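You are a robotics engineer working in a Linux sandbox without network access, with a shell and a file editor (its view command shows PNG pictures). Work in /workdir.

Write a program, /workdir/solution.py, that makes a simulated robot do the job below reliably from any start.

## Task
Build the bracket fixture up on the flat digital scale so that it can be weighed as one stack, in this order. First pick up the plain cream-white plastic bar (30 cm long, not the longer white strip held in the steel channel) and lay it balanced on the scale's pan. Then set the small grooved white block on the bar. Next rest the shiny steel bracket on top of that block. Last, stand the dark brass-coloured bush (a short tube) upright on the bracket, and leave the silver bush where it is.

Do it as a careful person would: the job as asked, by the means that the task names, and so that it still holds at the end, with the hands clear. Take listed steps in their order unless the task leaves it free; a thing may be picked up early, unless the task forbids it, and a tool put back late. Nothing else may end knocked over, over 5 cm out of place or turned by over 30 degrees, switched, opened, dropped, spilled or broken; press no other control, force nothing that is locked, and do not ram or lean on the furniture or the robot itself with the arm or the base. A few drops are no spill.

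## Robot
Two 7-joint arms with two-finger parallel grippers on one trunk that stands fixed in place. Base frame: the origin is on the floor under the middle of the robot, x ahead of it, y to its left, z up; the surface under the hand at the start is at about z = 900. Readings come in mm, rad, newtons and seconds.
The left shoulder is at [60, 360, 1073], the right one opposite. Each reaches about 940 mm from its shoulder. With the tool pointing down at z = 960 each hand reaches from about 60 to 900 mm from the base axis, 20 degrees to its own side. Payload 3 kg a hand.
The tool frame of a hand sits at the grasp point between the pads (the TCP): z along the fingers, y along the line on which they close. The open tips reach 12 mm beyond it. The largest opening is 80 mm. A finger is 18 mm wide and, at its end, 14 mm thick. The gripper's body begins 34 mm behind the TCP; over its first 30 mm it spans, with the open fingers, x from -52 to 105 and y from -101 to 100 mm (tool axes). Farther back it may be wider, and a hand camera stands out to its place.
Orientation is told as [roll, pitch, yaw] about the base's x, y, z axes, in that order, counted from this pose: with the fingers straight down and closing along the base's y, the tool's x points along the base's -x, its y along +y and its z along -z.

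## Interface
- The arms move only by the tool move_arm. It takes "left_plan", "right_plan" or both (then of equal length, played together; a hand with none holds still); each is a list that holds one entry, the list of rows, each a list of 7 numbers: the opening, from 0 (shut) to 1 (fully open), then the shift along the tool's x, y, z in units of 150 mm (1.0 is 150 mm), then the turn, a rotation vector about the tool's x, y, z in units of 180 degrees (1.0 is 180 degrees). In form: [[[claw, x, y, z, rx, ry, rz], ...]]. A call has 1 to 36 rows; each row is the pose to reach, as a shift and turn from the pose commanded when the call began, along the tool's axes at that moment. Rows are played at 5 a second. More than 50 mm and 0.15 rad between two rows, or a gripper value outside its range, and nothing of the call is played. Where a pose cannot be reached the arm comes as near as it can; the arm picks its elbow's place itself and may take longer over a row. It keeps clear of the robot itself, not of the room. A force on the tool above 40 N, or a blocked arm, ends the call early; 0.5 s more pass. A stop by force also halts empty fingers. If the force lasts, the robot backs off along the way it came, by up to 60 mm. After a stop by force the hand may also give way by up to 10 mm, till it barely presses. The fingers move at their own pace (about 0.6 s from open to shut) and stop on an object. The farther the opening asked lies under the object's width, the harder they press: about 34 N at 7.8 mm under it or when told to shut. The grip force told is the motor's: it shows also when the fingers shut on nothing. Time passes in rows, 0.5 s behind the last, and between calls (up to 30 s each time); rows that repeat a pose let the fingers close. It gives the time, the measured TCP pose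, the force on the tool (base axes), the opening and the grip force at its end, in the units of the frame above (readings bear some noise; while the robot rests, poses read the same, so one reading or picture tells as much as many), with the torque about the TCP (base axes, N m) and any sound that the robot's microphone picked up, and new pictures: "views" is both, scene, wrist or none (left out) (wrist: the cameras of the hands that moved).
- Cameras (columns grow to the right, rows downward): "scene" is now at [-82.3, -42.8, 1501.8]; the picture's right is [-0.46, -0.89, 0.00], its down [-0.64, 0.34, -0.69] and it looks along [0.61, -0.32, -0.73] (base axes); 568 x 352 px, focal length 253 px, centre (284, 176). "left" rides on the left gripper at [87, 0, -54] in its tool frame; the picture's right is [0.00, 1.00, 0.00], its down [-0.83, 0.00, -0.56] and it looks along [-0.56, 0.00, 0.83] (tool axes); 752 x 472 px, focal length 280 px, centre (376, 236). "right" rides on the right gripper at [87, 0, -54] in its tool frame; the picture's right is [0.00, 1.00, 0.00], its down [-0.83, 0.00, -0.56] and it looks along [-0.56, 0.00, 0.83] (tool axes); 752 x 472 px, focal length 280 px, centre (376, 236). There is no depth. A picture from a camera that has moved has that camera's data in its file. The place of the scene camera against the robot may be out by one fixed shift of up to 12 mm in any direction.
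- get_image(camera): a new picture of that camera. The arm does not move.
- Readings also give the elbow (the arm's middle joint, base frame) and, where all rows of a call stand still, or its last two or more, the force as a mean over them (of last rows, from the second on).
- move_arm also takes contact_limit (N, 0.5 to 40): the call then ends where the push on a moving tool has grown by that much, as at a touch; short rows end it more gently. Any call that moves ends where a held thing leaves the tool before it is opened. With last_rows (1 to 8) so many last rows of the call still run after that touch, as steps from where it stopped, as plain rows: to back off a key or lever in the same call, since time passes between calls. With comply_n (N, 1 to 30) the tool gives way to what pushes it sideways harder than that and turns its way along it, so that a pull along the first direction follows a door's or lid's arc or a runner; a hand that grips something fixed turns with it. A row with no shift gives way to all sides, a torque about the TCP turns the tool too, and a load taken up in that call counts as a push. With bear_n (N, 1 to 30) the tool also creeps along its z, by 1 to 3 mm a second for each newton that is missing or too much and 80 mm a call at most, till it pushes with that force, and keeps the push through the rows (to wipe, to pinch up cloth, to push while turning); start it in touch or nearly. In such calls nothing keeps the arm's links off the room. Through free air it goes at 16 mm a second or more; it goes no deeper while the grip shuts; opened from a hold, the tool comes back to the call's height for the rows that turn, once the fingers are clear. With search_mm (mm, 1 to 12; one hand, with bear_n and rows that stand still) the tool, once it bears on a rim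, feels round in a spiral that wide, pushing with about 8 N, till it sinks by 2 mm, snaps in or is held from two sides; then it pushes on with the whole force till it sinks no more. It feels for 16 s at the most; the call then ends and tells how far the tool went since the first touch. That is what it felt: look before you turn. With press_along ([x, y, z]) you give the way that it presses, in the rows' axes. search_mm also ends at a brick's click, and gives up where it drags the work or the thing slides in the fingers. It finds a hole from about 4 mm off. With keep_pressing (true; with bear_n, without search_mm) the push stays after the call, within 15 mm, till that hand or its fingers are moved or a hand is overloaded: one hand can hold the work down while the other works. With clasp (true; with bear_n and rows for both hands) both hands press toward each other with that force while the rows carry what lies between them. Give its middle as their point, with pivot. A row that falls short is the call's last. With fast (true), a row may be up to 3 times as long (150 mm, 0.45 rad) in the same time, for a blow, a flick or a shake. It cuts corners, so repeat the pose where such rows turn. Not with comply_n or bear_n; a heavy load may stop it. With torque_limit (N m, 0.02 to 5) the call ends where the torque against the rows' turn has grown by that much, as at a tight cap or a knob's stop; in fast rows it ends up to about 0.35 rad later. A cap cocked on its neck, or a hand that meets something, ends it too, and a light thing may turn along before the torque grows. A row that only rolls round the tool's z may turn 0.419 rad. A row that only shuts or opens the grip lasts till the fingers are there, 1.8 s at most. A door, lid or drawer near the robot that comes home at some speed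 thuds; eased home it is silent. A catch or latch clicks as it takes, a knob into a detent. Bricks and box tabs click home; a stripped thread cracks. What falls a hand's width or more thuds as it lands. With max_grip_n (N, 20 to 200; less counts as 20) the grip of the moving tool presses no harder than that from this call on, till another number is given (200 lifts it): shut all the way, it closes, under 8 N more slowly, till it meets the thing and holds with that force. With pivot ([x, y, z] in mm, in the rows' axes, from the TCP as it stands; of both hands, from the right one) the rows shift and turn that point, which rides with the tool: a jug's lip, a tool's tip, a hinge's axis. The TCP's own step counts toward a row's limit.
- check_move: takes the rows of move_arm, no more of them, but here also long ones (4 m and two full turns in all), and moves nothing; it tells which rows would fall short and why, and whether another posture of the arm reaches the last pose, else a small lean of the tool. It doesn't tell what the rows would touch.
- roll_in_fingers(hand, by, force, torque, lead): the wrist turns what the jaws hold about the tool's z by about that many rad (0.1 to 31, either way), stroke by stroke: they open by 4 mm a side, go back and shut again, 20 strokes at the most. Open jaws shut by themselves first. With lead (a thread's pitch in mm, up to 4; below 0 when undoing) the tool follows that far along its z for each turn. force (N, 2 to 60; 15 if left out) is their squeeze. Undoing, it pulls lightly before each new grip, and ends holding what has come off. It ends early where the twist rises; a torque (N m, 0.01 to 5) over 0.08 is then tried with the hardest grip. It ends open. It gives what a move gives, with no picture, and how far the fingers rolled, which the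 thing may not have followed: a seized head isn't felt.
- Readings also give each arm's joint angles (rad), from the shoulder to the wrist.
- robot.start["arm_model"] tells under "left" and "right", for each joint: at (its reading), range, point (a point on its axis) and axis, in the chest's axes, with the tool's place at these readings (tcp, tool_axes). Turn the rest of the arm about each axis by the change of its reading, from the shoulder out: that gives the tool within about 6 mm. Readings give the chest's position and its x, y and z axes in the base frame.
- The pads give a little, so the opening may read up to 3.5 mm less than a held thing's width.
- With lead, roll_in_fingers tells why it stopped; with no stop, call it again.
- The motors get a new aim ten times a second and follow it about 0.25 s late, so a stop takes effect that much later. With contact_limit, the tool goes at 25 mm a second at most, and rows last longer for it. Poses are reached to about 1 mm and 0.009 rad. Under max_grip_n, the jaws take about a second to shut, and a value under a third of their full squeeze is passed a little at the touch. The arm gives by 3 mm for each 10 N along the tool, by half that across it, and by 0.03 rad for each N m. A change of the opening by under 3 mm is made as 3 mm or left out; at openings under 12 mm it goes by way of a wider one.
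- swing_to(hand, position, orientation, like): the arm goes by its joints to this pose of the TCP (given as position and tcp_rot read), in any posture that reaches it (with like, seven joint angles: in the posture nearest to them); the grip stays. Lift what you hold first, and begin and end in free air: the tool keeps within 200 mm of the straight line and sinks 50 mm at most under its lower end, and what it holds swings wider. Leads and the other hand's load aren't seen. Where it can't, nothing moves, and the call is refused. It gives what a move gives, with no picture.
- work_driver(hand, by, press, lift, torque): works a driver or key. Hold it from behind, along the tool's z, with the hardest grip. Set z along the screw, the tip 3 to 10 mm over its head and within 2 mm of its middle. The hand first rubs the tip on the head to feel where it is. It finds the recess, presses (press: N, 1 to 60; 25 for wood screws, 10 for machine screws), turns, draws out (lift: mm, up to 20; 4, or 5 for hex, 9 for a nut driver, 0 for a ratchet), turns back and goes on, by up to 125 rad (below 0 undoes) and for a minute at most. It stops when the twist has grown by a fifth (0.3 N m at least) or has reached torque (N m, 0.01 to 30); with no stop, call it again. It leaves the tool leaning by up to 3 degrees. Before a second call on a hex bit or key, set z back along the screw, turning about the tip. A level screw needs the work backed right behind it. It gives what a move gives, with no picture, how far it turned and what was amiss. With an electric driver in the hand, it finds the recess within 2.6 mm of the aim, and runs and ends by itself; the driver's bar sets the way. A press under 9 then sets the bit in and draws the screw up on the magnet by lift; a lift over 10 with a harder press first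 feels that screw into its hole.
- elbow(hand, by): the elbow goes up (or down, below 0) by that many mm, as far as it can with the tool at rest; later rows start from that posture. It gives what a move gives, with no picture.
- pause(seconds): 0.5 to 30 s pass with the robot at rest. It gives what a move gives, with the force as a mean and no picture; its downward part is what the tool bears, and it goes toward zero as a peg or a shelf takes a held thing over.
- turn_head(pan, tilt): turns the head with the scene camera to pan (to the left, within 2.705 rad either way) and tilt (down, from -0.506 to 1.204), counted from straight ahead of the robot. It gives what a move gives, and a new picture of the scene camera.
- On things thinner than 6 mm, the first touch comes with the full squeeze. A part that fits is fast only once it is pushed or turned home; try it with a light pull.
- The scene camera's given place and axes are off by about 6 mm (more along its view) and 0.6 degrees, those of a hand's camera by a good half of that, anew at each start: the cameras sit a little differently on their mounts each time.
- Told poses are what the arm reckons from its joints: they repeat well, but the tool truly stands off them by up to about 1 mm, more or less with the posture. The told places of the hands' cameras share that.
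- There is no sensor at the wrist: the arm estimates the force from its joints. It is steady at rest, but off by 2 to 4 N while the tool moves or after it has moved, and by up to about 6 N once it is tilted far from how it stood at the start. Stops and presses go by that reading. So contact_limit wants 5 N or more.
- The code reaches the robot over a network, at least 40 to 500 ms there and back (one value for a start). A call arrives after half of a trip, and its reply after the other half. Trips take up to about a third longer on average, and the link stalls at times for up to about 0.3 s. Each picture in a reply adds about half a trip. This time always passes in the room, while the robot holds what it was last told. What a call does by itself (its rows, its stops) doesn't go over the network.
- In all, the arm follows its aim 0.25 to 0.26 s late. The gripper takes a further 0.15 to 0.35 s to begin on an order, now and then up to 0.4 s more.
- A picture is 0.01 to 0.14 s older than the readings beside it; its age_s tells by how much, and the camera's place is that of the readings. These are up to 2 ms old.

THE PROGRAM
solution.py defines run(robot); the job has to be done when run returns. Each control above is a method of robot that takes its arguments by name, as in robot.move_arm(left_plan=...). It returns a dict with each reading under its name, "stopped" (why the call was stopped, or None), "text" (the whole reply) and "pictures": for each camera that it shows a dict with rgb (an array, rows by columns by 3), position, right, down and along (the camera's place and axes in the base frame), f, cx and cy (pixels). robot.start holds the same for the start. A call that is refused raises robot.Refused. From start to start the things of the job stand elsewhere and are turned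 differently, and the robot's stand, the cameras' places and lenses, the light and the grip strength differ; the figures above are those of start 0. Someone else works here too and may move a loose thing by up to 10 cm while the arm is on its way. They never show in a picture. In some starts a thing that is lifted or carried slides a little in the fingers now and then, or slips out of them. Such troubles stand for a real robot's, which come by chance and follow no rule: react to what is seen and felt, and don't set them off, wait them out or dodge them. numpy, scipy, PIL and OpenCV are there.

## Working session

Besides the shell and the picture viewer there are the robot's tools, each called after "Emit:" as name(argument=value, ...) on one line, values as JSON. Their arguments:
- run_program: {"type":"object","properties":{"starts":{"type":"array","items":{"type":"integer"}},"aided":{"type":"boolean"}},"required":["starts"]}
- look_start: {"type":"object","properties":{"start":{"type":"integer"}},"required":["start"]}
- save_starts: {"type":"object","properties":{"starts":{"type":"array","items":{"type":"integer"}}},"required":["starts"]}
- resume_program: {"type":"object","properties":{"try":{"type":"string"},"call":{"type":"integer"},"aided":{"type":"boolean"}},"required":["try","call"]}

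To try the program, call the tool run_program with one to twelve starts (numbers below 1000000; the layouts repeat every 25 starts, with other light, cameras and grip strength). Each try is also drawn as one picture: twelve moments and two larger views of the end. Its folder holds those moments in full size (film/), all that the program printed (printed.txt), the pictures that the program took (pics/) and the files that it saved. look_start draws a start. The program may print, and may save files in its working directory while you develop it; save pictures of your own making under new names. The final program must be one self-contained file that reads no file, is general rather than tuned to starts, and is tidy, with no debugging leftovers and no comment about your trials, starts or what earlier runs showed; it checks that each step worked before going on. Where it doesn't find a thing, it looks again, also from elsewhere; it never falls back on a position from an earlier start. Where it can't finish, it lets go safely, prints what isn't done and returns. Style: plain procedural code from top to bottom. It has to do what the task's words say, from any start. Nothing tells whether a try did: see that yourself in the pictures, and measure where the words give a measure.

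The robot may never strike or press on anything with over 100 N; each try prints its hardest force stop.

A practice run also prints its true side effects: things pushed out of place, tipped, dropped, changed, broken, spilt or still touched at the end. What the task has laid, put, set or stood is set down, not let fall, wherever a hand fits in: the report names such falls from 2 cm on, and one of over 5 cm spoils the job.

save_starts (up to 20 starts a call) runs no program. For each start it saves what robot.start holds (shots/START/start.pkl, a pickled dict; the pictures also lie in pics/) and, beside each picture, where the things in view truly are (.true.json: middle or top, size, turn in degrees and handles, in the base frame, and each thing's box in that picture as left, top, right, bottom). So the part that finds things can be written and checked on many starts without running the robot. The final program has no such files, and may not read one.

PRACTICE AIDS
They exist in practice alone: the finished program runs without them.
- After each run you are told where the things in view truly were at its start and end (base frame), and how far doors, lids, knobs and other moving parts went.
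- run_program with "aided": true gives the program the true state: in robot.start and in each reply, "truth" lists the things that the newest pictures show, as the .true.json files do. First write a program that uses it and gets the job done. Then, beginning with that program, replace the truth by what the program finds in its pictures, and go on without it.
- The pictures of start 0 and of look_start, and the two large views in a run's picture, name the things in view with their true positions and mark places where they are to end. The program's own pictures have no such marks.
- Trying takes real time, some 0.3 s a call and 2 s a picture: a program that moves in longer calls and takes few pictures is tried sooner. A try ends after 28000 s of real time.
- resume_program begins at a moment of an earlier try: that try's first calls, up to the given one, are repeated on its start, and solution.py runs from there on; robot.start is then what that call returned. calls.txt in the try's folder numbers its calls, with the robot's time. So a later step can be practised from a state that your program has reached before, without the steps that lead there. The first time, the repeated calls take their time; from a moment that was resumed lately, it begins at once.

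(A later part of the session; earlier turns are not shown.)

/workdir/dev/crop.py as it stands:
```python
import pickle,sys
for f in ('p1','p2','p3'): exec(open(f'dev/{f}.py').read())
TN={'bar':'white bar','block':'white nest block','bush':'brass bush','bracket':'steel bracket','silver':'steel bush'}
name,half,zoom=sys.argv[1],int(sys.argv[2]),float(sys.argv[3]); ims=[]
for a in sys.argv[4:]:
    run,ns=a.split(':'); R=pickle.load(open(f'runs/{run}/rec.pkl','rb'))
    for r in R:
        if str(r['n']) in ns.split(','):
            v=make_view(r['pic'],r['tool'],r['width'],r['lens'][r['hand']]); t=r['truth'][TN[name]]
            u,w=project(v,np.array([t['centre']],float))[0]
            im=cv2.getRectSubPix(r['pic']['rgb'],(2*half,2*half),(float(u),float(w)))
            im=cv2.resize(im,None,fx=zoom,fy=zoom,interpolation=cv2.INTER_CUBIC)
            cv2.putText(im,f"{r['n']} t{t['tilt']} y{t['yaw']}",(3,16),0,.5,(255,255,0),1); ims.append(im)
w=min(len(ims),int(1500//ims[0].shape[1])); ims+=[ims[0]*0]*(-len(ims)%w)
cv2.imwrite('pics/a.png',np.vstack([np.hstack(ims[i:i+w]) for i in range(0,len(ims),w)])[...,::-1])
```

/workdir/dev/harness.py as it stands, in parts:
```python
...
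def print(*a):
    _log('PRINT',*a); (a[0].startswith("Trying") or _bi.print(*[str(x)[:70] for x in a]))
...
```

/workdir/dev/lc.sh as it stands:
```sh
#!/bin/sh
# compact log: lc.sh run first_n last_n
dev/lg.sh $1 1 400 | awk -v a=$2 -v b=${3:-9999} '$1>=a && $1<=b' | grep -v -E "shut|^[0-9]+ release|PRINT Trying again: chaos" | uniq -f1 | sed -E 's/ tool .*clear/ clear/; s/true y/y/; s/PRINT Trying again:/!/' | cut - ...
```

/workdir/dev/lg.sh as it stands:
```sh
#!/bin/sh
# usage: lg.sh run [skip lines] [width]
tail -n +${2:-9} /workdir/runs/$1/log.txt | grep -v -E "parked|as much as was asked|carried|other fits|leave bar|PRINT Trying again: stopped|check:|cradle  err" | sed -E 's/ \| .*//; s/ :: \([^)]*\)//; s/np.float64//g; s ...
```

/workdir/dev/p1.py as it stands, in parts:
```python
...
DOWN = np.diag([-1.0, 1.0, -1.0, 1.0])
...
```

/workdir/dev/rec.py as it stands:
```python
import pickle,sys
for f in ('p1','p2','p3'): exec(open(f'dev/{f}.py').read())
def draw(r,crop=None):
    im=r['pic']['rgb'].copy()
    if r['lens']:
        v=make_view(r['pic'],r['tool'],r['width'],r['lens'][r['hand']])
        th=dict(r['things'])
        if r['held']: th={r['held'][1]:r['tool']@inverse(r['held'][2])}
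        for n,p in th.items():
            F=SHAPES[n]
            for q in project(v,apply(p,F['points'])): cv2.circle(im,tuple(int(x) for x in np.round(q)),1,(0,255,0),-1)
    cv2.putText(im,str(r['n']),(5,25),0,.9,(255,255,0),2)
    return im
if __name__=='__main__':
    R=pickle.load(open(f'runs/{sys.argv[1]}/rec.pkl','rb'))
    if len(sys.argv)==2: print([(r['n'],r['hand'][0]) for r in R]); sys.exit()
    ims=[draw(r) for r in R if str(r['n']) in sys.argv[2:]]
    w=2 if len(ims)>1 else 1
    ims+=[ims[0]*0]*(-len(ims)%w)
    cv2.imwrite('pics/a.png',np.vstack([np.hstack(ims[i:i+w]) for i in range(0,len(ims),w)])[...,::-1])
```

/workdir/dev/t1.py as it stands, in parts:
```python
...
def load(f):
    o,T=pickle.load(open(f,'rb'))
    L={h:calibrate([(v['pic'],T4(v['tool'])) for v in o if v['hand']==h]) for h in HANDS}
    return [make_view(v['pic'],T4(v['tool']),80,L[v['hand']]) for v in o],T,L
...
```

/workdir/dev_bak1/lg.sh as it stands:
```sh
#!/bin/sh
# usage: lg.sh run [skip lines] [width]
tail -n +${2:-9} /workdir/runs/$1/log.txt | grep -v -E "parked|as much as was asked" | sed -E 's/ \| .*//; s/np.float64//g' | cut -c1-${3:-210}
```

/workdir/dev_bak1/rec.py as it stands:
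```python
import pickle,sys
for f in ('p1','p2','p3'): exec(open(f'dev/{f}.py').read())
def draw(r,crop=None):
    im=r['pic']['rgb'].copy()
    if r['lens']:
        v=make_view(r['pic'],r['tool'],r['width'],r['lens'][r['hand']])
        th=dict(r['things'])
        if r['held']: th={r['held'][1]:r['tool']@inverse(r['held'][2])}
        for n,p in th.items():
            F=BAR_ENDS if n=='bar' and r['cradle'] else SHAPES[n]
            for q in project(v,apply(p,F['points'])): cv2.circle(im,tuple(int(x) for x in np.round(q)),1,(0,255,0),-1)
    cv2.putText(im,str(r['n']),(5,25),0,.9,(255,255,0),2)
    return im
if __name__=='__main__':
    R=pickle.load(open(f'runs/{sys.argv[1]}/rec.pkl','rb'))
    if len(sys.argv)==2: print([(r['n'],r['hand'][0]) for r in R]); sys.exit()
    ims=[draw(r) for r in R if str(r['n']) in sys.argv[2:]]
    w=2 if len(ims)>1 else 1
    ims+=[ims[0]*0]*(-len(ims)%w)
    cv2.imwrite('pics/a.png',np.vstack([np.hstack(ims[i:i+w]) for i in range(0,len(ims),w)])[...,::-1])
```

View /workdir/pics/a.png

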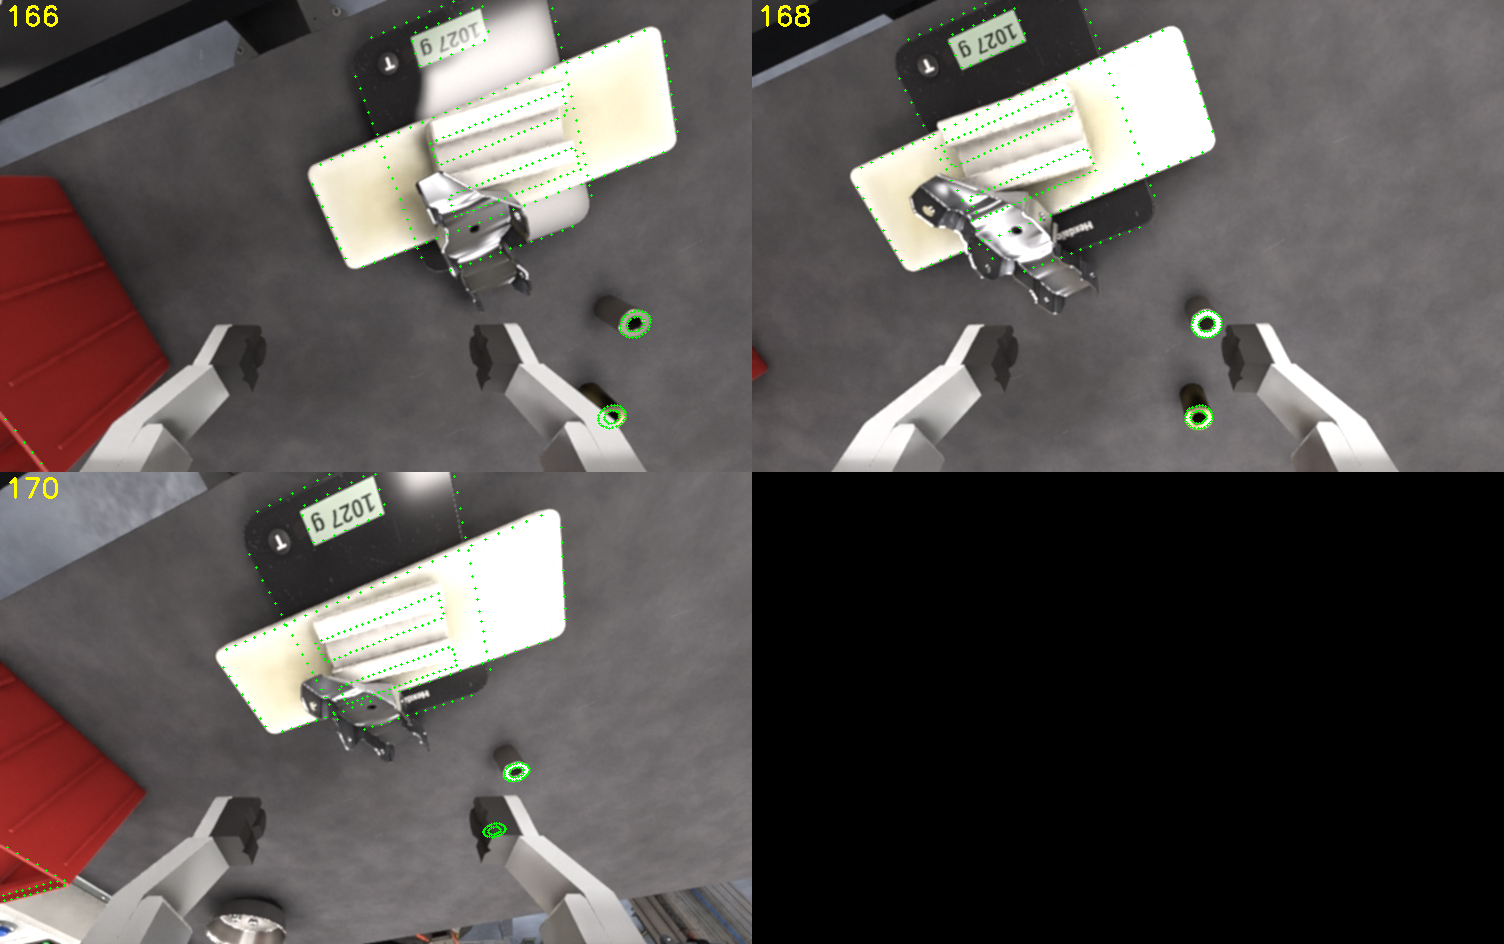

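```bash
cd /workdir; python3 dev/rec.py 017_start5 150 155 166 171; sed -n '/^\[148 /,/^\[172 /p' runs/017_start5/log.txt | cut -c1-200 | grep -v -E "find|other"
```

```text
[148 384s] transfer block left cost 4 grip [ 0.  0. 21.] lean 6 skew 8 tool (528.6,162.2,931.2 y-54 t17) goal (580.0,320.0,900.0 y-30 t0) s 439 clear 16
[153 405s] shut 61.9
[155 409s] hold block w 60.2 change (-0.4,-1.6,-1.4 y-0 t1) nominal  err [ 0.8 -0.1  1.9] true y-30.0 t4 z[917.0, 949.0] fit  err [-0.2 -1.1  0.5] :: (578.6,318.6,920.5 y-30 t2) 0.26/0.71
[157 414s] move: stopped in row 11 (left hand): the force on the tool changed by as much as was asked; the commanded pose now lies on the row's lin ([580.4, 320.3, 923.8], [-0.1, 0.4, -1.4], 59.9)
[158 416s] move: stopped in row 3 (left hand): the force on the tool changed by as much as was asked; the commanded pose now lies on the row's line ([580.5, 320.5, 923.3], [0.0, 0.5, 0.4], 59.9)
[158 416s] release block (579.8,319.5,901.0 y-30 t0) [0.0, 0.5, 0.4]
[163 428s] parked [([-0.2, -0.8, -0.2, 2.4, -0.2, 1.5, -0.4], [-113.0, 341.0, 1350.0]), ([-0.5, -0.8, -0.0, 2.4, -0.0, 1.5, -0.5], [-83.0, -277.0, 1355.0])]
[164 428s] transfer block left cost 0 grip [ 0.  0. 15.] lean 0 skew 0 tool (580.5,321.1,915.0 y-29 t0) goal (426.6,50.9,940.0 y-81 t0) s 437 clear 72
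[169 441s] shut 59.9
[171 446s] hold block w 59.5 change (0.0,0.0,0.0 y-0 t0) nominal  err [ 0.2 -1.6 22. ] true y-81.0 t1 z[939.0, 967.0] fit  err [ 0.2 -1.6 22. ] :: (424.8,49.4,963.9 y-80 t2) 0.10/0.25
[173 450s] move: stopped in row 3 (left hand): the force on the tool changed by as much as was asked; the commanded pose now lies on the row's line ([427.5, 50.5, 976.5], [0.7, 0.0, 0.6], 59.5)
[174 451s] move: stopped in row 3 (left hand): the force on the tool changed by as much as was asked; the commanded pose now lies on the row's line ([427.5, 50.7, 976.5], [0.3, 0.0, 0.8], 59.5)
[174 451s] release block (427.6,50.6,961.5 y-81 t0) [0.3, 0.0, 0.8]
[179 464s] parked [([-0.2, -0.8, -0.2, 2.4, -0.1, 1.5, -0.4], [-109.0, 334.0, 1352.0]), ([-0.5, -0.8, -0.0, 2.4, -0.0, 1.5, -0.5], [-83.0, -277.0, 1355.0])]
[180 464s] transfer block left cost 36 grip [ 0. 21. 28.] lean 0 skew 0 tool (491.5,65.3,946.5 y-70 t0) goal (426.6,50.9,940.0 y-81 t0) s 442 clear -6
[181 464s] transfer block left cost 36 grip [ 0. 21. 28.] lean 0 skew 0 tool (491.5,65.3,946.5 y-70 t0) goal (426.6,50.9,940.0 y-81 t0) s 442 clear -6
[182 464s] transfer block left cost 36 grip [ 0. 21. 28.] lean 0 skew 0 tool (491.5,65.3,946.5 y-70 t0) goal (426.6,50.9,940.0 y-81 t0) s 442 clear -6
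[187 482s] shut 17.7
[189 484s] hold block w 17.5 change (0.3,0.4,-4.8 y0 t1) nominal  err [-0.4 -0.6  4.2] true y-81.0 t0 z[958.0, 984.0] fit  err [-0.1 -0.7 -0.5] :: (427.0,51.2,957.5 y-81 t1) 0.29/0.43
[191 490s] move: stopped in row 13 (left hand): the force on the tool changed by as much as was asked; the commanded pose now lies on the row's lin ([447.6, 53.4, 972.7], [-0.3, -0.6, 0.3], 17.5)
[192 492s] move: stopped in row 4 (left hand): the force on the tool changed by as much as was asked; the commanded pose now lies on the row's line ([447.8, 53.5, 972.6], [0.4, -0.5, -0.2], 17.5)
[192 492s] release block (427.2,50.4,939.5 y-82 t0) [0.4, -0.5, -0.2]
[197 504s] parked [([-0.3, -0.8, -0.2, 2.4, -0.1, 1.5, -0.4], [-106.0, 332.0, 1353.0]), ([-0.5, -0.8, -0.0, 2.4, -0.0, 1.5, -0.5], [-83.0, -277.0, 1355.0])]
[198 504s] transfer block left cost 36 grip [ 0. 21. 28.] lean 0 skew 0 tool (487.7,69.1,946.5 y-70 t0) goal (426.6,50.9,940.0 y-81 t0) s 437 clear -6
[199 504s] transfer block left cost 36 grip [ 0. 21. 28.] lean 0 skew 0 tool (487.7,69.1,946.5 y-70 t0) goal (426.6,50.9,940.0 y-81 t0) s 437 clear -6
[200 504s] transfer block left cost 36 grip [ 0. 21. 28.] lean 0 skew 0 tool (487.7,69.1,946.5 y-70 t0) goal (426.6,50.9,940.0 y-81 t0) s 437 clear -6
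[205 520s] shut 17.7
[207 523s] hold block w 17.7 change (0.2,-0.0,0.2 y-0 t0) nominal  err [ 0.2 -0.1  0.3] true y-81.0 t0 z[962.0, 989.0] fit  err [ 0.2 -0.2  0.5] :: (427.2,50.7,962.5 y-81 t0) 0.31/0.46
[209 528s] move: stopped in row 12 (left hand): the force on the tool changed by as much as was asked; the commanded pose now lies on the row's lin ([447.9, 54.4, 968.3], [0.2, -1.4, 0.9], 17.7)
[210 530s] move: stopped in row 4 (left hand): the force on the tool changed by as much as was asked; the commanded pose now lies on the row's line ([447.2, 54.3, 968.4], [-0.1, -1.3, 0.9], 17.7)
[210 530s] release block (426.4,50.7,940.2 y-81 t0) [-0.1, -1.3, 0.9]
[215 543s] parked [([-0.3, -0.8, -0.2, 2.4, -0.1, 1.5, -0.4], [-106.0, 329.0, 1352.0]), ([-0.5, -0.8, -0.0, 2.4, -0.0, 1.5, -0.5], [-83.0, -277.0, 1355.0])]
[216 543s] transfer block left cost 36 grip [ 0. 21. 28.] lean 0 skew 0 tool (492.0,71.1,946.5 y-70 t0) goal (426.6,50.9,940.0 y-81 t0) s 439 clear -6
[217 543s] transfer block left cost 36 grip [ 0. 21. 28.] lean 0 skew 0 tool (492.0,71.1,946.5 y-70 t0) goal (426.6,50.9,940.0 y-81 t0) s 439 clear -6
[218 543s] transfer block left cost 36 grip [ 0. 21. 28.] lean 0 skew 0 tool (492.0,71.1,946.5 y-70 t0) goal (426.6,50.9,940.0 y-81 t0) s 439 clear -6
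[223 559s] shut 17.7
[225 562s] hold block w 17.7 change (-0.1,-0.2,-0.0 y-0 t1) nominal  err [ 0.4 -1.4 -0.4] true y-81.0 t1 z[961.0, 988.0] fit  err [ 0.3 -1.3 -0.4] :: (426.1,51.6,961.6 y-81 t1) 0.32/0.46
[227 567s] move: stopped in row 13 (left hand): the force on the tool changed by as much as was asked; the commanded pose now lies on the row's lin ([447.9, 54.1, 968.5], [0.5, -0.3, -0.3], 17.7)
[228 569s] move: stopped in row 3 (left hand): the force on the tool changed by as much as was asked; the commanded pose now lies on the row's line ([448.1, 53.7, 968.5], [0.2, 0.7, 1.0], 17.7)
[228 569s] release block (427.3,50.6,939.9 y-81 t0) [0.2, 0.7, 1.0]
[233 582s] parked [([-0.3, -0.8, -0.2, 2.4, -0.1, 1.5, -0.4], [-107.0, 328.0, 1352.0]), ([-0.5, -0.8, -0.0, 2.4, -0.0, 1.5, -0.5], [-83.0, -278.0, 1355.0])]
[234 582s] transfer block left cost 36 grip [  0. -21.  28.] lean 0 skew 0 tool (449.5,58.0,946.5 y-75 t0) goal (426.6,50.9,940.0 y-81 t0) s 413 clear -6
[235 582s] transfer block left cost 36 grip [  0. -21.  28.] lean 0 skew 0 tool (449.5,58.0,946.5 y-75 t0) goal (426.6,50.9,940.0 y-81 t0) s 413 clear -6
[236 582s] transfer block left cost 36 grip [  0. -21.  28.] lean 0 skew 0 tool (449.5,58.0,946.5 y-75 t0) goal (426.6,50.9,940.0 y-81 t0) s 413 clear -6
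[240 596s] move: stopped in row 12 (left hand): the force on the tool changed by as much as was asked; the commanded pose now lies on the row's lin ([449.9, 58.4, 952.2], [0.1, 0.2, 0.4], 28.3)
[240 596s] PRINT Trying again: the hand met something on its way to the block
[243 604s] parked [([-0.3, -0.8, -0.2, 2.4, -0.1, 1.5, -0.4], [-109.0, 330.0, 1351.0]), ([-0.5, -0.8, -0.0, 2.4, -0.0, 1.5, -0.5], [-83.0, -278.0, 1355.0])]
[244 604s] transfer block right cost 37 grip [ 0. 21. 28.] lean 0 skew 0 tool (490.0,69.2,946.5 y105 t0) goal (426.6,50.9,940.0 y-81 t0) s 526 clear -6
[245 604s] transfer block right cost 37 grip [ 0. 21. 28.] lean 0 skew 0 tool (490.0,69.2,946.5 y105 t0) goal (426.6,50.9,940.0 y-81 t0) s 526 clear -6
[246 604s] transfer block right cost 37 grip [ 0. 21. 28.] lean 0 skew 0 tool (490.0,69.2,946.5 y105 t0) goal (426.6,50.9,940.0 y-81 t0) s 526 clear -6
[252 622s] shut 17.7
[254 625s] hold block w 17.7 change (1.0,0.5,0.1 y1 t1) nominal  err [-0.5  2.4 -0.1] true y-81.0 t0 z[960.0, 987.0] fit  err [ 0.4  1.3 -0. ] :: (428.1,49.4,961.0 y-80 t1) 0.32/0.36
[256 630s] move: stopped in row 11 (right hand): the force on the tool changed by as much as was asked; the commanded pose now lies on the row's li ([446.0, 55.7, 970.2], [-0.9, -0.1, 0.3], 17.7)
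[257 632s] move: stopped in row 4 (right hand): the force on the tool changed by as much as was asked; the commanded pose now lies on the row's lin ([446.3, 55.8, 969.3], [0.4, -0.2, 0.1], 17.7)
[257 632s] release block (426.6,51.8,940.6 y-81 t1) [0.4, -0.2, 0.1]
[262 645s] parked [([-0.3, -0.8, -0.2, 2.4, -0.1, 1.5, -0.4], [-108.0, 330.0, 1351.0]), ([-0.5, -0.8, -0.0, 2.4, -0.0, 1.5, -0.5], [-87.0, -286.0, 1355.0])]
[263 645s] transfer bracket right cost 0 grip [16.  0. 20.] lean 0 skew 0 tool (653.5,-241.4,920.0 y76 t0) goal (426.4,52.2,966.0 y114 t0) s 520 clear 36
[268 661s] shut 64.2
[270 668s] CHAOS drop bracket (470.7,-10.0,986.0 y106 t0) d -15
[271 669s] PRINT Trying again: chaos
[271 669s] release bracket (471.2,-9.9,1026.4 y106 t0) [0.6, 0.3, 0.2]
[275 682s] parked [([-0.3, -0.8, -0.2, 2.4, -0.1, 1.5, -0.4], [-108.0, 330.0, 1351.0]), ([-0.5, -0.8, -0.0, 2.4, -0.0, 1.5, -0.5], [-85.0, -285.0, 1356.0])]
[283 700s] parked [([-0.3, -0.8, -0.2, 2.4, -0.1, 1.5, -0.4], [-108.0, 330.0, 1351.0]), ([-0.4, -0.8, -0.1, 2.4, -0.1, 1.5, -0.5], [-95.0, -298.0, 1354.0])]
[284 700s] transfer bracket right cost 6 grip [ 20. -31.  21.] lean 0 skew 0 tool (556.9,4.6,939.0 y77 t0) goal (426.4,52.2,966.0 y84 t0) s 533 clear 14
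[290 741s] shut 2.9
[292 745s] CHAOS drop bracket (519.5,-7.8,986.1 y78 t0) d 0
[293 746s] PRINT Trying again: chaos
[293 746s] release bracket (519.2,-7.8,1026.4 y78 t0) [0.7, 0.6, -0.9]
[296 756s] parked [([-0.3, -0.8, -0.2, 2.4, -0.1, 1.5, -0.4], [-108.0, 330.0, 1351.0]), ([-0.5, -0.8, -0.0, 2.4, -0.0, 1.5, -0.5], [-87.0, -287.0, 1355.0])]
[304 774s] parked [([-0.3, -0.8, -0.2, 2.4, -0.1, 1.5, -0.4], [-108.0, 330.0, 1351.0]), ([-0.4, -0.8, -0.1, 2.4, -0.1, 1.5, -0.5], [-92.0, -298.0, 1355.0])]
[305 774s] transfer bracket right cost 6 grip [ 20. -31.  22.] lean 6 skew 0 tool (558.4,3.2,939.9 y71 t6) goal (426.4,52.2,966.0 y84 t0) s 553 clear 16
[311 812s] shut 2.9
[312 814s] move: stopped in row 3 (right hand): the held thing left the tool; the commanded pose is now the measured one ([557.0, 3.4, 985.3], [-0.2, 0.9, 1.2], 0.0)
[312 814s] PRINT Trying again: stopped in row 3 (right hand): the held thing left the tool; the commanded pose is now the measured one
[312 814s] release bracket (521.2,-5.6,963.5 y71 t0) [-0.2, 0.9, 1.2]
[315 824s] parked [([-0.3, -0.8, -0.2, 2.4, -0.1, 1.5, -0.4], [-108.0, 330.0, 1351.0]), ([-0.5, -0.8, -0.0, 2.4, -0.0, 1.5, -0.5], [-88.0, -290.0, 1356.0])]
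[323 842s] parked [([-0.3, -0.8, -0.2, 2.4, -0.1, 1.5, -0.4], [-108.0, 330.0, 1351.0]), ([-0.4, -0.8, -0.1, 2.4, -0.1, 1.5, -0.5], [-94.0, -304.0, 1355.0])]
[324 842s] transfer bracket left cost 3 grip [16.  0. 20.] lean 0 skew 0 tool (559.4,14.0,931.2 y-88 t17) goal (580.0,360.0,900.0 y120 t0) s 578 clear 20
[330 891s] shut 63.6
[333 898s] hold bracket w 63.6 change (-1.0,0.9,-0.6 y-2 t1) nominal  err [0.5 1.6 1. ] true y117.0 t2 z[918.0, 958.0] fit  err [0.7 0.1 0.4] :: (580.3,358.3,921.4 y118 t2) 0.25/0.58
[335 903s] move: stopped in row 12 (left hand): the force on the tool changed by as much as was asked; the commanded pose now lies on the row's lin ([571.4, 375.0, 921.4], [0.3, -0.6, -1.2], 63.6)
[336 905s] move: stopped in row 3 (left hand): the force on the tool changed by as much as was asked; the commanded pose now lies on the row's line ([571.1, 375.1, 921.4], [0.5, 0.3, -0.8], 63.6)
[336 905s] release bracket (580.3,360.2,901.2 y120 t0) [0.5, 0.3, -0.8]
[341 919s] parked [([-0.3, -0.8, -0.2, 2.4, -0.1, 1.5, -0.4], [-105.0, 323.0, 1352.0]), ([-0.4, -0.8, -0.1, 2.4, -0.1, 1.5, -0.5], [-95.0, -303.0, 1355.0])]
[342 919s] transfer bracket left cost 0 grip [16.  0. 20.] lean 0 skew 0 tool (572.1,373.2,920.0 y-61 t0) goal (426.4,52.2,966.0 y84 t0) s 428 clear 111
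[347 935s] shut 64.4
[348 937s] move: stopped in row 6 (left hand): the held thing left the tool; the commanded pose is now the measured one ([539.8, 304.1, 942.1], [0.3, -1.1, -0.2], 27.2)
[348 937s] PRINT Trying again: stopped in row 6 (left hand): the held thing left the tool; the commanded pose is now the measured one
[349 939s] move: stopped in row 5 (left hand): the force on the tool changed by as much as was asked; the commanded pose now lies on the row's line ([539.7, 303.8, 931.1], [0.5, 0.2, 1.0], 0.0)
[350 940s] move: stopped in row 2 (left hand): the force on the tool changed by as much as was asked; the commanded pose now lies on the row's line ([539.5, 303.9, 931.1], [0.7, 1.1, 1.5], 0.0)
[350 940s] release bracket (545.6,289.2,911.1 y111 t0) [0.7, 1.1, 1.5]
[355 954s] parked [([-0.3, -0.8, -0.2, 2.4, -0.1, 1.5, -0.4], [-104.0, 322.0, 1353.0]), ([-0.4, -0.8, -0.1, 2.4, -0.1, 1.5, -0.5], [-95.0, -304.0, 1355.0])]
[369 1008s] parked [([-0.2, -0.8, -0.2, 2.4, -0.2, 1.5, -0.3], [-113.0, 351.0, 1350.0]), ([-0.5, -0.8, 0.0, 2.4, -0.0, 1.5, -0.5], [-80.0, -275.0, 1356.0])]
[377 1023s] parked [([-0.2, -0.8, -0.2, 2.4, -0.2, 1.5, -0.3], [-113.0, 345.0, 1350.0]), ([-0.5, -0.8, 0.0, 2.4, -0.0, 1.5, -0.5], [-80.0, -275.0, 1356.0])]
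[378 1023s] transfer bracket left cost 0 grip [16.  0. 20.] lean 0 skew 0 tool (564.6,352.5,920.0 y-66 t0) goal (426.4,52.2,966.0 y84 t0) s 420 clear 94
[383 1055s] shut 64.4
[385 1060s] hold bracket w 64.0 change (-1.0,0.8,0.8 y-1 t0) nominal  err [1.6 0.3 0.1] true y82.0 t0 z[987.0, 1022.0] fit  err [ 0.6 -0.5  0.9] :: (425.8,51.5,987.9 y83 t1) 0.26/0.43
[387 1066s] move: stopped in row 12 (left hand): the force on the tool changed by as much as was asked; the commanded pose now lies on the row's lin ([428.8, 68.6, 986.2], [-0.3, 0.7, -1.3], 64.0)
[388 1068s] move: stopped in row 3 (left hand): the force on the tool changed by as much as was asked; the commanded pose now lies on the row's line ([428.3, 68.3, 985.8], [0.2, 0.0, -1.1], 64.0)
[388 1068s] release bracket (426.3,51.4,966.6 y84 t0) [0.2, 0.0, -1.1]
[393 1088s] parked [([-0.2, -0.8, -0.2, 2.4, -0.2, 1.5, -0.4], [-110.0, 342.0, 1351.0]), ([-0.5, -0.8, 0.0, 2.4, -0.0, 1.5, -0.5], [-80.0, -275.0, 1356.0])]
[394 1088s] transfer bracket right cost 26 grip [16.  0. 22.] lean 12 skew 0 tool (434.2,67.6,961.6 y83 t12) goal (426.4,52.2,966.0 y84 t0) s 529 clear -3
[395 1088s] transfer bracket right cost 26 grip [16.  0. 22.] lean 12 skew 0 tool (434.2,67.6,961.6 y83 t12) goal (426.4,52.2,966.0 y84 t0) s 529 clear -3
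[401 1114s] shut 63.6
[403 1116s] hold bracket w 63.6 change (-2.5,0.3,2.4 y-2 t1) nominal  err [ 1.6  5.3 -3.8] true y81.0 t0 z[990.0, 1025.0] fit  err [ 1.5  2.7 -1.4] :: (426.0,49.9,989.6 y82 t2) 0.33/0.67
[405 1122s] PRINT Trying again: nothing bears the bracket
[406 1124s] move: stopped in row 4 (right hand): the force on the tool changed by as much as was asked; the commanded pose now lies on the row's lin ([427.3, 69.8, 962.2], [0.2, 0.0, -1.2], 63.5)
[407 1125s] move: stopped in row 2 (right hand): the force on the tool changed by as much as was asked; the commanded pose now lies on the row's lin ([427.5, 69.8, 962.3], [0.4, 0.5, -1.7], 63.5)
[407 1125s] release bracket (426.7,51.2,943.2 y84 t0) [0.4, 0.5, -1.7]
[412 1139s] parked [([-0.2, -0.8, -0.2, 2.4, -0.2, 1.5, -0.4], [-110.0, 342.0, 1351.0]), ([-0.5, -0.8, -0.0, 2.4, -0.0, 1.5, -0.5], [-82.0, -278.0, 1356.0])]
[420 1156s] parked [([-0.2, -0.8, -0.2, 2.4, -0.1, 1.5, -0.4], [-110.0, 337.0, 1351.0]), ([-0.5, -0.8, -0.0, 2.4, -0.0, 1.5, -0.5], [-82.0, -278.0, 1355.0])]
[421 1156s] transfer bracket right cost 15 grip [16.  0. 22.] lean 12 skew 0 tool (428.3,64.2,964.6 y83 t11) goal (426.4,52.2,966.0 y84 t0) s 511 clear 2
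[422 1156s] transfer bracket right cost 15 grip [16.  0. 22.] lean 12 skew 0 tool (428.3,64.2,964.6 y83 t11) goal (426.4,52.2,966.0 y84 t0) s 511 clear 2
[428 1202s] shut 63.8
[430 1204s] hold bracket w 63.8 change (-2.4,-1.0,2.1 y-2 t2) nominal  err [ 1.1  5.3 -2.7] true y80.0 t2 z[986.0, 1025.0] fit  err [ 1.2  2.7 -0.6] :: (427.8,48.9,988.4 y81 t2) 0.32/0.50
[432 1211s] PRINT Trying again: nothing bears the bracket
[433 1213s] move: stopped in row 4 (right hand): the force on the tool changed by as much as was asked; the commanded pose now lies on the row's lin ([426.9, 72.2, 964.0], [-0.7, -0.1, 0.3], 63.8)
[434 1214s] move: stopped in row 2 (right hand): the force on the tool changed by as much as was asked; the commanded pose now lies on the row's lin ([427.2, 72.4, 964.0], [0.7, -1.4, -0.9], 63.8)
[434 1214s] release bracket (426.6,53.7,944.8 y84 t0) [0.7, -1.4, -0.9]
[439 1228s] parked [([-0.2, -0.8, -0.2, 2.4, -0.1, 1.5, -0.4], [-110.0, 337.0, 1351.0]), ([-0.6, -0.8, 0.0, 2.4, 0.0, 1.5, -0.6], [-78.0, -269.0, 1355.0])]
[447 1245s] parked [([-0.3, -0.8, -0.2, 2.4, -0.1, 1.5, -0.4], [-106.0, 331.0, 1352.0]), ([-0.6, -0.8, 0.0, 2.4, 0.0, 1.5, -0.6], [-78.0, -269.0, 1355.0])]
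[448 1245s] transfer bracket right cost 13 grip [16.  0. 22.] lean 12 skew 0 tool (427.5,66.4,963.8 y83 t11) goal (426.4,52.2,966.0 y84 t0) s 515 clear 3
[449 1245s] transfer bracket right cost 13 grip [16.  0. 22.] lean 12 skew 0 tool (427.5,66.4,963.8 y83 t11) goal (426.4,52.2,966.0 y84 t0) s 515 clear 3
[455 1289s] shut 64.0
[457 1291s] hold bracket w 64.0 change (-1.3,-0.8,1.6 y-2 t3) nominal  err [ 1.9  3.8 -2.2] true y81.0 t2 z[988.0, 1027.0] fit  err [ 1.7  2.2 -0.6] :: (427.6,50.5,989.4 y82 t3) 0.32/0.54
[459 1298s] PRINT Trying again: nothing bears the bracket
[460 1300s] move: stopped in row 4 (right hand): the force on the tool changed by as much as was asked; the commanded pose now lies on the row's lin ([427.0, 70.5, 963.7], [0.5, -0.6, -1.0], 63.8)
[461 1301s] move: stopped in row 2 (right hand): the force on the tool changed by as much as was asked; the commanded pose now lies on the row's lin ([427.2, 70.6, 963.8], [0.2, -0.7, -1.6], 63.8)
[461 1301s] release bracket (426.2,52.8,944.3 y84 t0) [0.2, -0.7, -1.6]
[466 1315s] parked [([-0.3, -0.8, -0.2, 2.4, -0.1, 1.5, -0.4], [-107.0, 331.0, 1352.0]), ([-0.6, -0.8, 0.1, 2.4, 0.1, 1.5, -0.6], [-67.0, -257.0, 1356.0])]
[474 1332s] parked [([-0.3, -0.8, -0.2, 2.4, -0.1, 1.5, -0.4], [-104.0, 325.0, 1353.0]), ([-0.6, -0.8, 0.1, 2.4, 0.1, 1.5, -0.6], [-67.0, -258.0, 1356.0])]
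[475 1332s] transfer bracket right cost 13 grip [16.  0. 22.] lean 12 skew 0 tool (427.7,64.8,964.4 y83 t11) goal (426.4,52.2,966.0 y84 t0) s 512 clear 3
[476 1332s] transfer bracket right cost 13 grip [16.  0. 22.] lean 12 skew 0 tool (427.7,64.8,964.4 y83 t11) goal (426.4,52.2,966.0 y84 t0) s 512 clear 3
[482 1377s] shut 64.0
[484 1379s] hold bracket w 64.0 change (-0.7,-0.4,-0.0 y-2 t1) nominal  err [ 1.7  4.  -2. ] true y81.0 t2 z[985.0, 1026.0] fit  err [ 2.   2.9 -2. ] :: (426.9,51.3,987.0 y82 t2) 0.30/0.62
[486 1385s] PRINT Trying again: nothing bears the bracket
[487 1387s] move: stopped in row 5 (right hand): the force on the tool changed by as much as was asked; the commanded pose now lies on the row's lin ([426.6, 69.2, 963.0], [0.3, -0.2, 0.1], 63.8)
[488 1389s] move: stopped in row 2 (right hand): the force on the tool changed by as much as was asked; the commanded pose now lies on the row's lin ([426.7, 69.2, 963.1], [0.6, 0.6, -0.9], 63.8)
[488 1389s] release bracket (426.5,51.9,941.9 y84 t0) [0.6, 0.6, -0.9]
[493 1402s] parked [([-0.3, -0.8, -0.2, 2.4, -0.1, 1.5, -0.4], [-105.0, 325.0, 1353.0]), ([-0.7, -0.8, 0.1, 2.4, 0.1, 1.5, -0.6], [-60.0, -247.0, 1355.0])]
[509 1459s] parked [([-0.4, -0.8, -0.1, 2.4, -0.1, 1.5, -0.5], [-93.0, 297.0, 1355.0]), ([-0.4, -0.8, -0.1, 2.4, -0.1, 1.5, -0.5], [-94.0, -297.0, 1354.0])]
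[517 1476s] parked [([-0.5, -0.8, -0.0, 2.4, -0.0, 1.5, -0.5], [-88.0, 289.0, 1355.0]), ([-0.4, -0.8, -0.1, 2.4, -0.1, 1.5, -0.5], [-92.0, -297.0, 1355.0])]
[518 1476s] transfer bracket right cost 15 grip [16.  0. 22.] lean 12 skew 0 tool (428.1,64.5,964.4 y83 t11) goal (426.4,52.2,966.0 y84 t0) s 511 clear 2
[519 1476s] transfer bracket right cost 15 grip [16.  0. 22.] lean 12 skew 0 tool (428.1,64.5,964.4 y83 t11) goal (426.4,52.2,966.0 y84 t0) s 511 clear 2
[525 1526s] shut 63.8
[527 1528s] hold bracket w 63.8 change (-2.2,-0.2,1.6 y-2 t1) nominal  err [ 1.3  5.2 -3.5] true y81.0 t1 z[989.0, 1026.0] fit  err [ 1.   2.8 -1.8] :: (427.2,50.0,989.2 y82 t1) 0.31/0.68
[529 1535s] PRINT Trying again: nothing bears the bracket
[530 1537s] move: stopped in row 6 (right hand): the force on the tool changed by as much as was asked; the commanded pose now lies on the row's lin ([427.9, 70.8, 962.5], [-0.4, -0.2, -1.3], 63.6)
[531 1538s] move: stopped in row 2 (right hand): the force on the tool changed by as much as was asked; the commanded pose now lies on the row's lin ([427.5, 70.9, 962.5], [-1.5, -0.1, -1.1], 63.6)
[531 1538s] release bracket (426.7,52.4,942.8 y84 t0) [-1.5, -0.1, -1.1]
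[536 1552s] parked [([-0.5, -0.8, -0.0, 2.4, -0.0, 1.5, -0.5], [-88.0, 289.0, 1355.0]), ([-0.5, -0.8, -0.1, 2.4, -0.0, 1.5, -0.5], [-90.0, -290.0, 1355.0])]
[544 1569s] parked [([-0.5, -0.8, -0.0, 2.4, -0.0, 1.5, -0.5], [-84.0, 282.0, 1356.0]), ([-0.5, -0.8, -0.1, 2.4, -0.0, 1.5, -0.5], [-90.0, -290.0, 1355.0])]
[545 1569s] transfer bracket right cost 23 grip [16.  0. 22.] lean 12 skew 0 tool (430.7,64.6,964.4 y82 t11) goal (426.4,52.2,966.0 y84 t0) s 513 clear -1
[546 1569s] transfer bracket right cost 23 grip [16.  0. 22.] lean 12 skew 0 tool (430.7,64.6,964.4 y82 t11) goal (426.4,52.2,966.0 y84 t0) s 513 clear -1
[552 1622s] shut 63.6
[553 1624s] move: stopped in row 4 (right hand): the held thing left the tool; the commanded pose is now the measured one ([427.9, 68.1, 1008.8], [1.0, 0.9, 0.1], 50.2)
[553 1624s] PRINT Trying again: stopped in row 4 (right hand): the held thing left the tool; the commanded pose is now the measured one
[554 1628s] move: stopped in row 14 (right hand): the force on the tool changed by as much as was asked; the commanded pose now lies on the row's li ([428.0, 68.4, 961.2], [0.7, -0.4, 2.6], 0.0)
[555 1629s] move: stopped in row 2 (right hand): the force on the tool changed by as much as was asked; the commanded pose now lies on the row's lin ([428.1, 68.6, 961.1], [0.0, 0.0, 2.8], 0.0)
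[555 1629s] release bracket (426.7,52.5,939.6 y84 t1) [0.0, 0.0, 2.8]
[560 1643s] parked [([-0.5, -0.8, -0.0, 2.4, -0.0, 1.5, -0.5], [-85.0, 282.0, 1355.0]), ([-0.5, -0.8, -0.0, 2.4, -0.0, 1.5, -0.5], [-87.0, -287.0, 1356.0])]
[568 1660s] parked [([-0.5, -0.8, 0.0, 2.4, -0.0, 1.5, -0.5], [-79.0, 276.0, 1356.0]), ([-0.5, -0.8, -0.0, 2.4, -0.0, 1.5, -0.5], [-87.0, -287.0, 1355.0])]
[569 1660s] transfer bracket right cost 23 grip [16.  0. 22.] lean 12 skew 0 tool (431.1,67.0,964.4 y85 t11) goal (426.4,52.2,966.0 y84 t0) s 514 clear 0
[570 1660s] transfer bracket right cost 23 grip [16.  0. 22.] lean 12 skew 0 tool (431.1,67.0,964.4 y85 t11) goal (426.4,52.2,966.0 y84 t0) s 514 clear 0
[576 1709s] shut 64.0
[578 1711s] hold bracket w 63.8 change (-2.3,-0.6,2.2 y-2 t4) nominal  err [ 1.1  5.9 -2.7] true y81.0 t2 z[987.0, 1027.0] fit  err [ 0.3  3.2 -0.6] :: (426.4,49.6,989.5 y82 t4) 0.31/0.57
[580 1718s] PRINT Trying again: nothing bears the bracket
[581 1720s] move: stopped in row 4 (right hand): the force on the tool changed by as much as was asked; the commanded pose now lies on the row's lin ([428.2, 70.6, 964.1], [0.4, -0.2, 0.7], 63.8)
[582 1721s] move: stopped in row 2 (right hand): the force on the tool changed by as much as was asked; the commanded pose now lies on the row's lin ([428.5, 70.8, 964.0], [-0.2, -0.6, -1.2], 63.8)
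[582 1721s] release bracket (426.8,52.1,945.0 y84 t0) [-0.2, -0.6, -1.2]
[587 1735s] parked [([-0.5, -0.8, 0.0, 2.4, -0.0, 1.5, -0.5], [-79.0, 277.0, 1357.0]), ([-0.5, -0.8, -0.0, 2.4, -0.0, 1.5, -0.5], [-86.0, -286.0, 1356.0])]
[587 1735s] PRINT Not done: bracket, bush
[587 1735s] end, real 2386
```

View /workdir/pics/a.png

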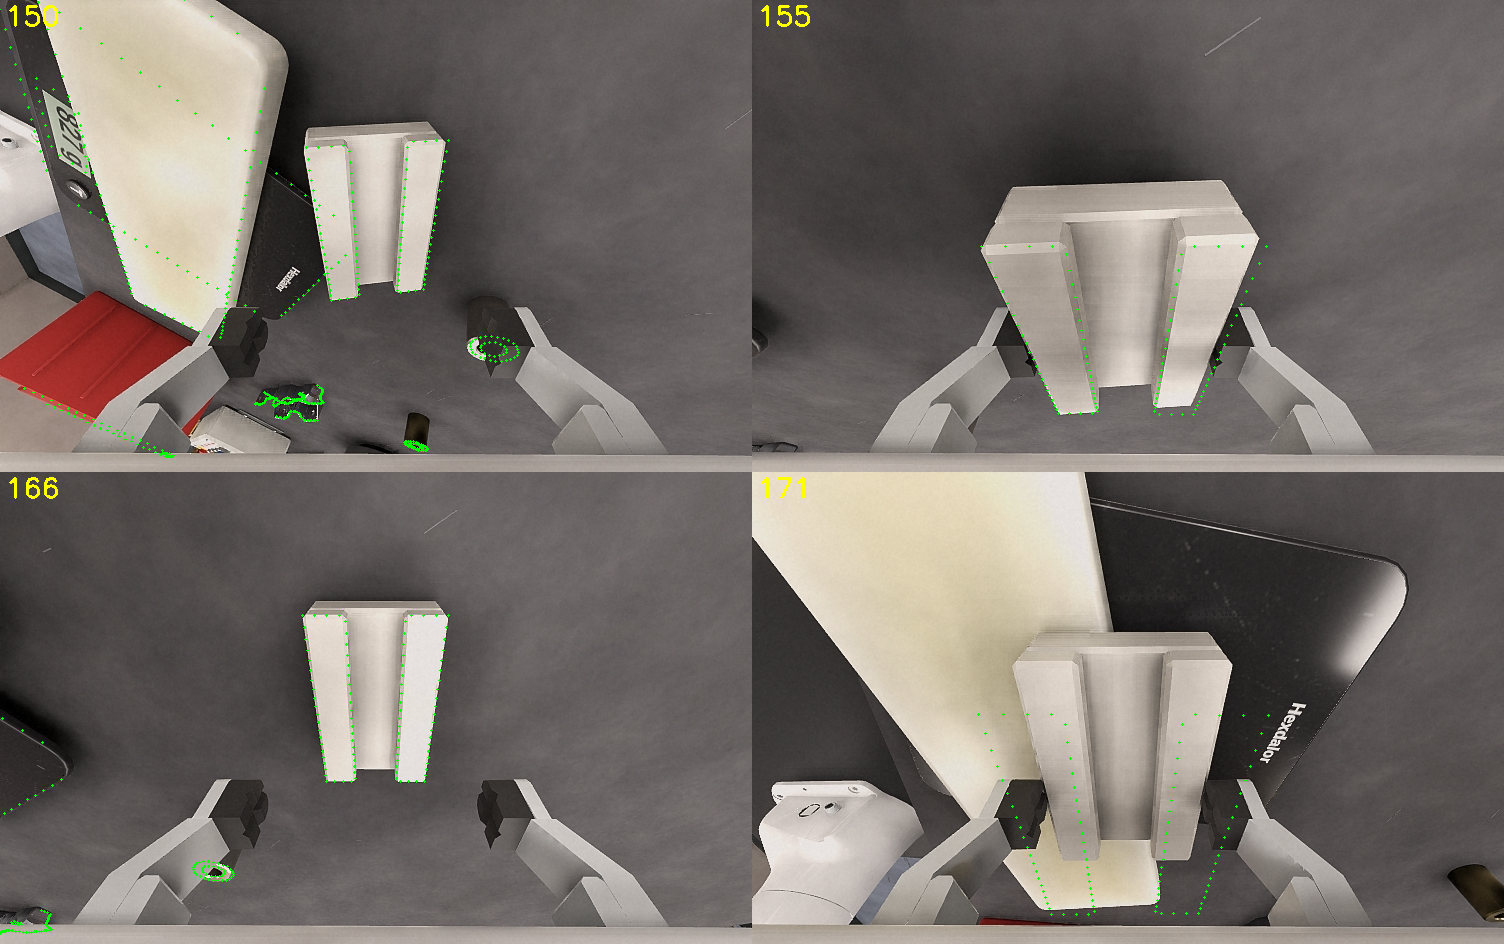

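```bash
cd /workdir
cat > dev/mkset.py <<'E'
# collects look_closely triples (a lost thing + truth) from runs into dev/sets.pkl
import pickle,glob,sys,numpy as np
TN={'block':'white nest block','bush':'brass bush','bracket':'steel bracket'}
out=[]
for f in sorted(glob.glob('runs/*/rec.pkl')):
    if int(f[5:8])<12: continue
    R=pickle.load(open(f,'rb')); seen=set()
    for a,b,c in zip(R,R[1:],R[2:]):
        if b['n']-a['n']==2==c['n']-b['n'] and a['hand']==b['hand']==c['hand'] and a.get('lost') and c['truth']:
            for name in TN:
                if name not in c['things'] and name in c['lost'] and TN[name] in c['truth']:
                    t=c['truth'][TN[name]]; key=(name,tuple(np.round(np.array(t['centre'])/4)))
                    if key in seen: continue
                    seen.add(key); out.append(dict(run=f[5:-8],name=name,recs=[a,b,c],truth=t))
pickle.dump(out,open('dev/sets.pkl','wb'))
print(len(out)); 
if len(sys.argv)>1:
  for k,o in enumerate(out):
    l=o['recs'][0]['lost'][o['name']]
    if o['truth']['tilt']>3: print(k,o['run'],o['recs'][0]['n'],o['name'],o['truth']['centre'],o['truth']['yaw'],o['truth']['tilt'],'lost at',l[:3,3].round(),round(np.degrees(np.arctan2(-l[0,1],l[1,1]))))
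E
python3 dev/mkset.py 1
```

```text
38
0 015_start15 29 block [619.0, -56.0, 937.0] -16.0 35 lost at [624. -58. 900.] -13
2 016_start15 30 block [446.0, 17.0, 922.0] 0.0 20 lost at [466. -50. 959.] -1
3 017_start10 52 block [560.0, 208.0, 922.0] -88.0 19 lost at [ 511.  204. 1001.] 75
5 017_start10 162 bracket [557.0, 195.0, 927.0] 92.0 20 lost at [ 478.  188. 1026.] 105
6 017_start10 200 bracket [556.0, 247.0, 927.0] 94.0 20 lost at [ 481.  255. 1027.] 84
7 017_start10 236 bracket [560.0, 265.0, 926.0] 97.0 18 lost at [ 497.  288. 1026.] 58
9 017_start10 392 bush [621.0, 141.0, 914.0] 96.0 90 lost at [ 538.  133. 1030.] 5
10 017_start4 52 block [598.0, 235.0, 924.0] -74.0 24 lost at [545. 234. 999.] 87
11 017_start4 88 block [599.0, 265.0, 923.0] -80.0 20 lost at [ 537.  265. 1000.] -79
12 017_start4 198 bracket [578.0, 92.0, 942.0] 23.0 20 lost at [ 578.   97. 1027.] 10
14 017_start4 257 bracket [518.0, 238.0, 970.0] -6.0 27 lost at [ 512.  209. 1026.] -8
15 017_start4 350 bush [647.0, 61.0, 914.0] 46.0 90 lost at [ 551.  105. 1060.] -46
16 017_start4 411 bush [608.0, 45.0, 917.0] 60.0 180 lost at [ 609.   44. 1033.] 5
17 017_start5 52 block [496.0, 174.0, 923.0] -86.0 12 lost at [493. 152. 998.] -88
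18 017_start5 90 block [522.0, 152.0, 927.0] -102.0 16 lost at [ 465.  118. 1000.] -83
20 017_start5 318 bracket [557.0, -4.0, 927.0] 92.0 20 lost at [521.  -6. 964.] 71
26 017_start6 74 block [501.0, 61.0, 930.0] -3.0 90 lost at [ 501.   23. 1001.] -5
27 017_start7 53 block [591.0, 50.0, 922.0] -29.0 20 lost at [589.  43. 999.] -32
29 017_start7 148 block [548.0, 56.0, 923.0] 0.0 22 lost at [ 540.   33. 1000.] -11
37 017_start8 166 bracket [558.0, 179.0, 956.0] -171.0 29 lost at [ 554.  171. 1026.] -161
```

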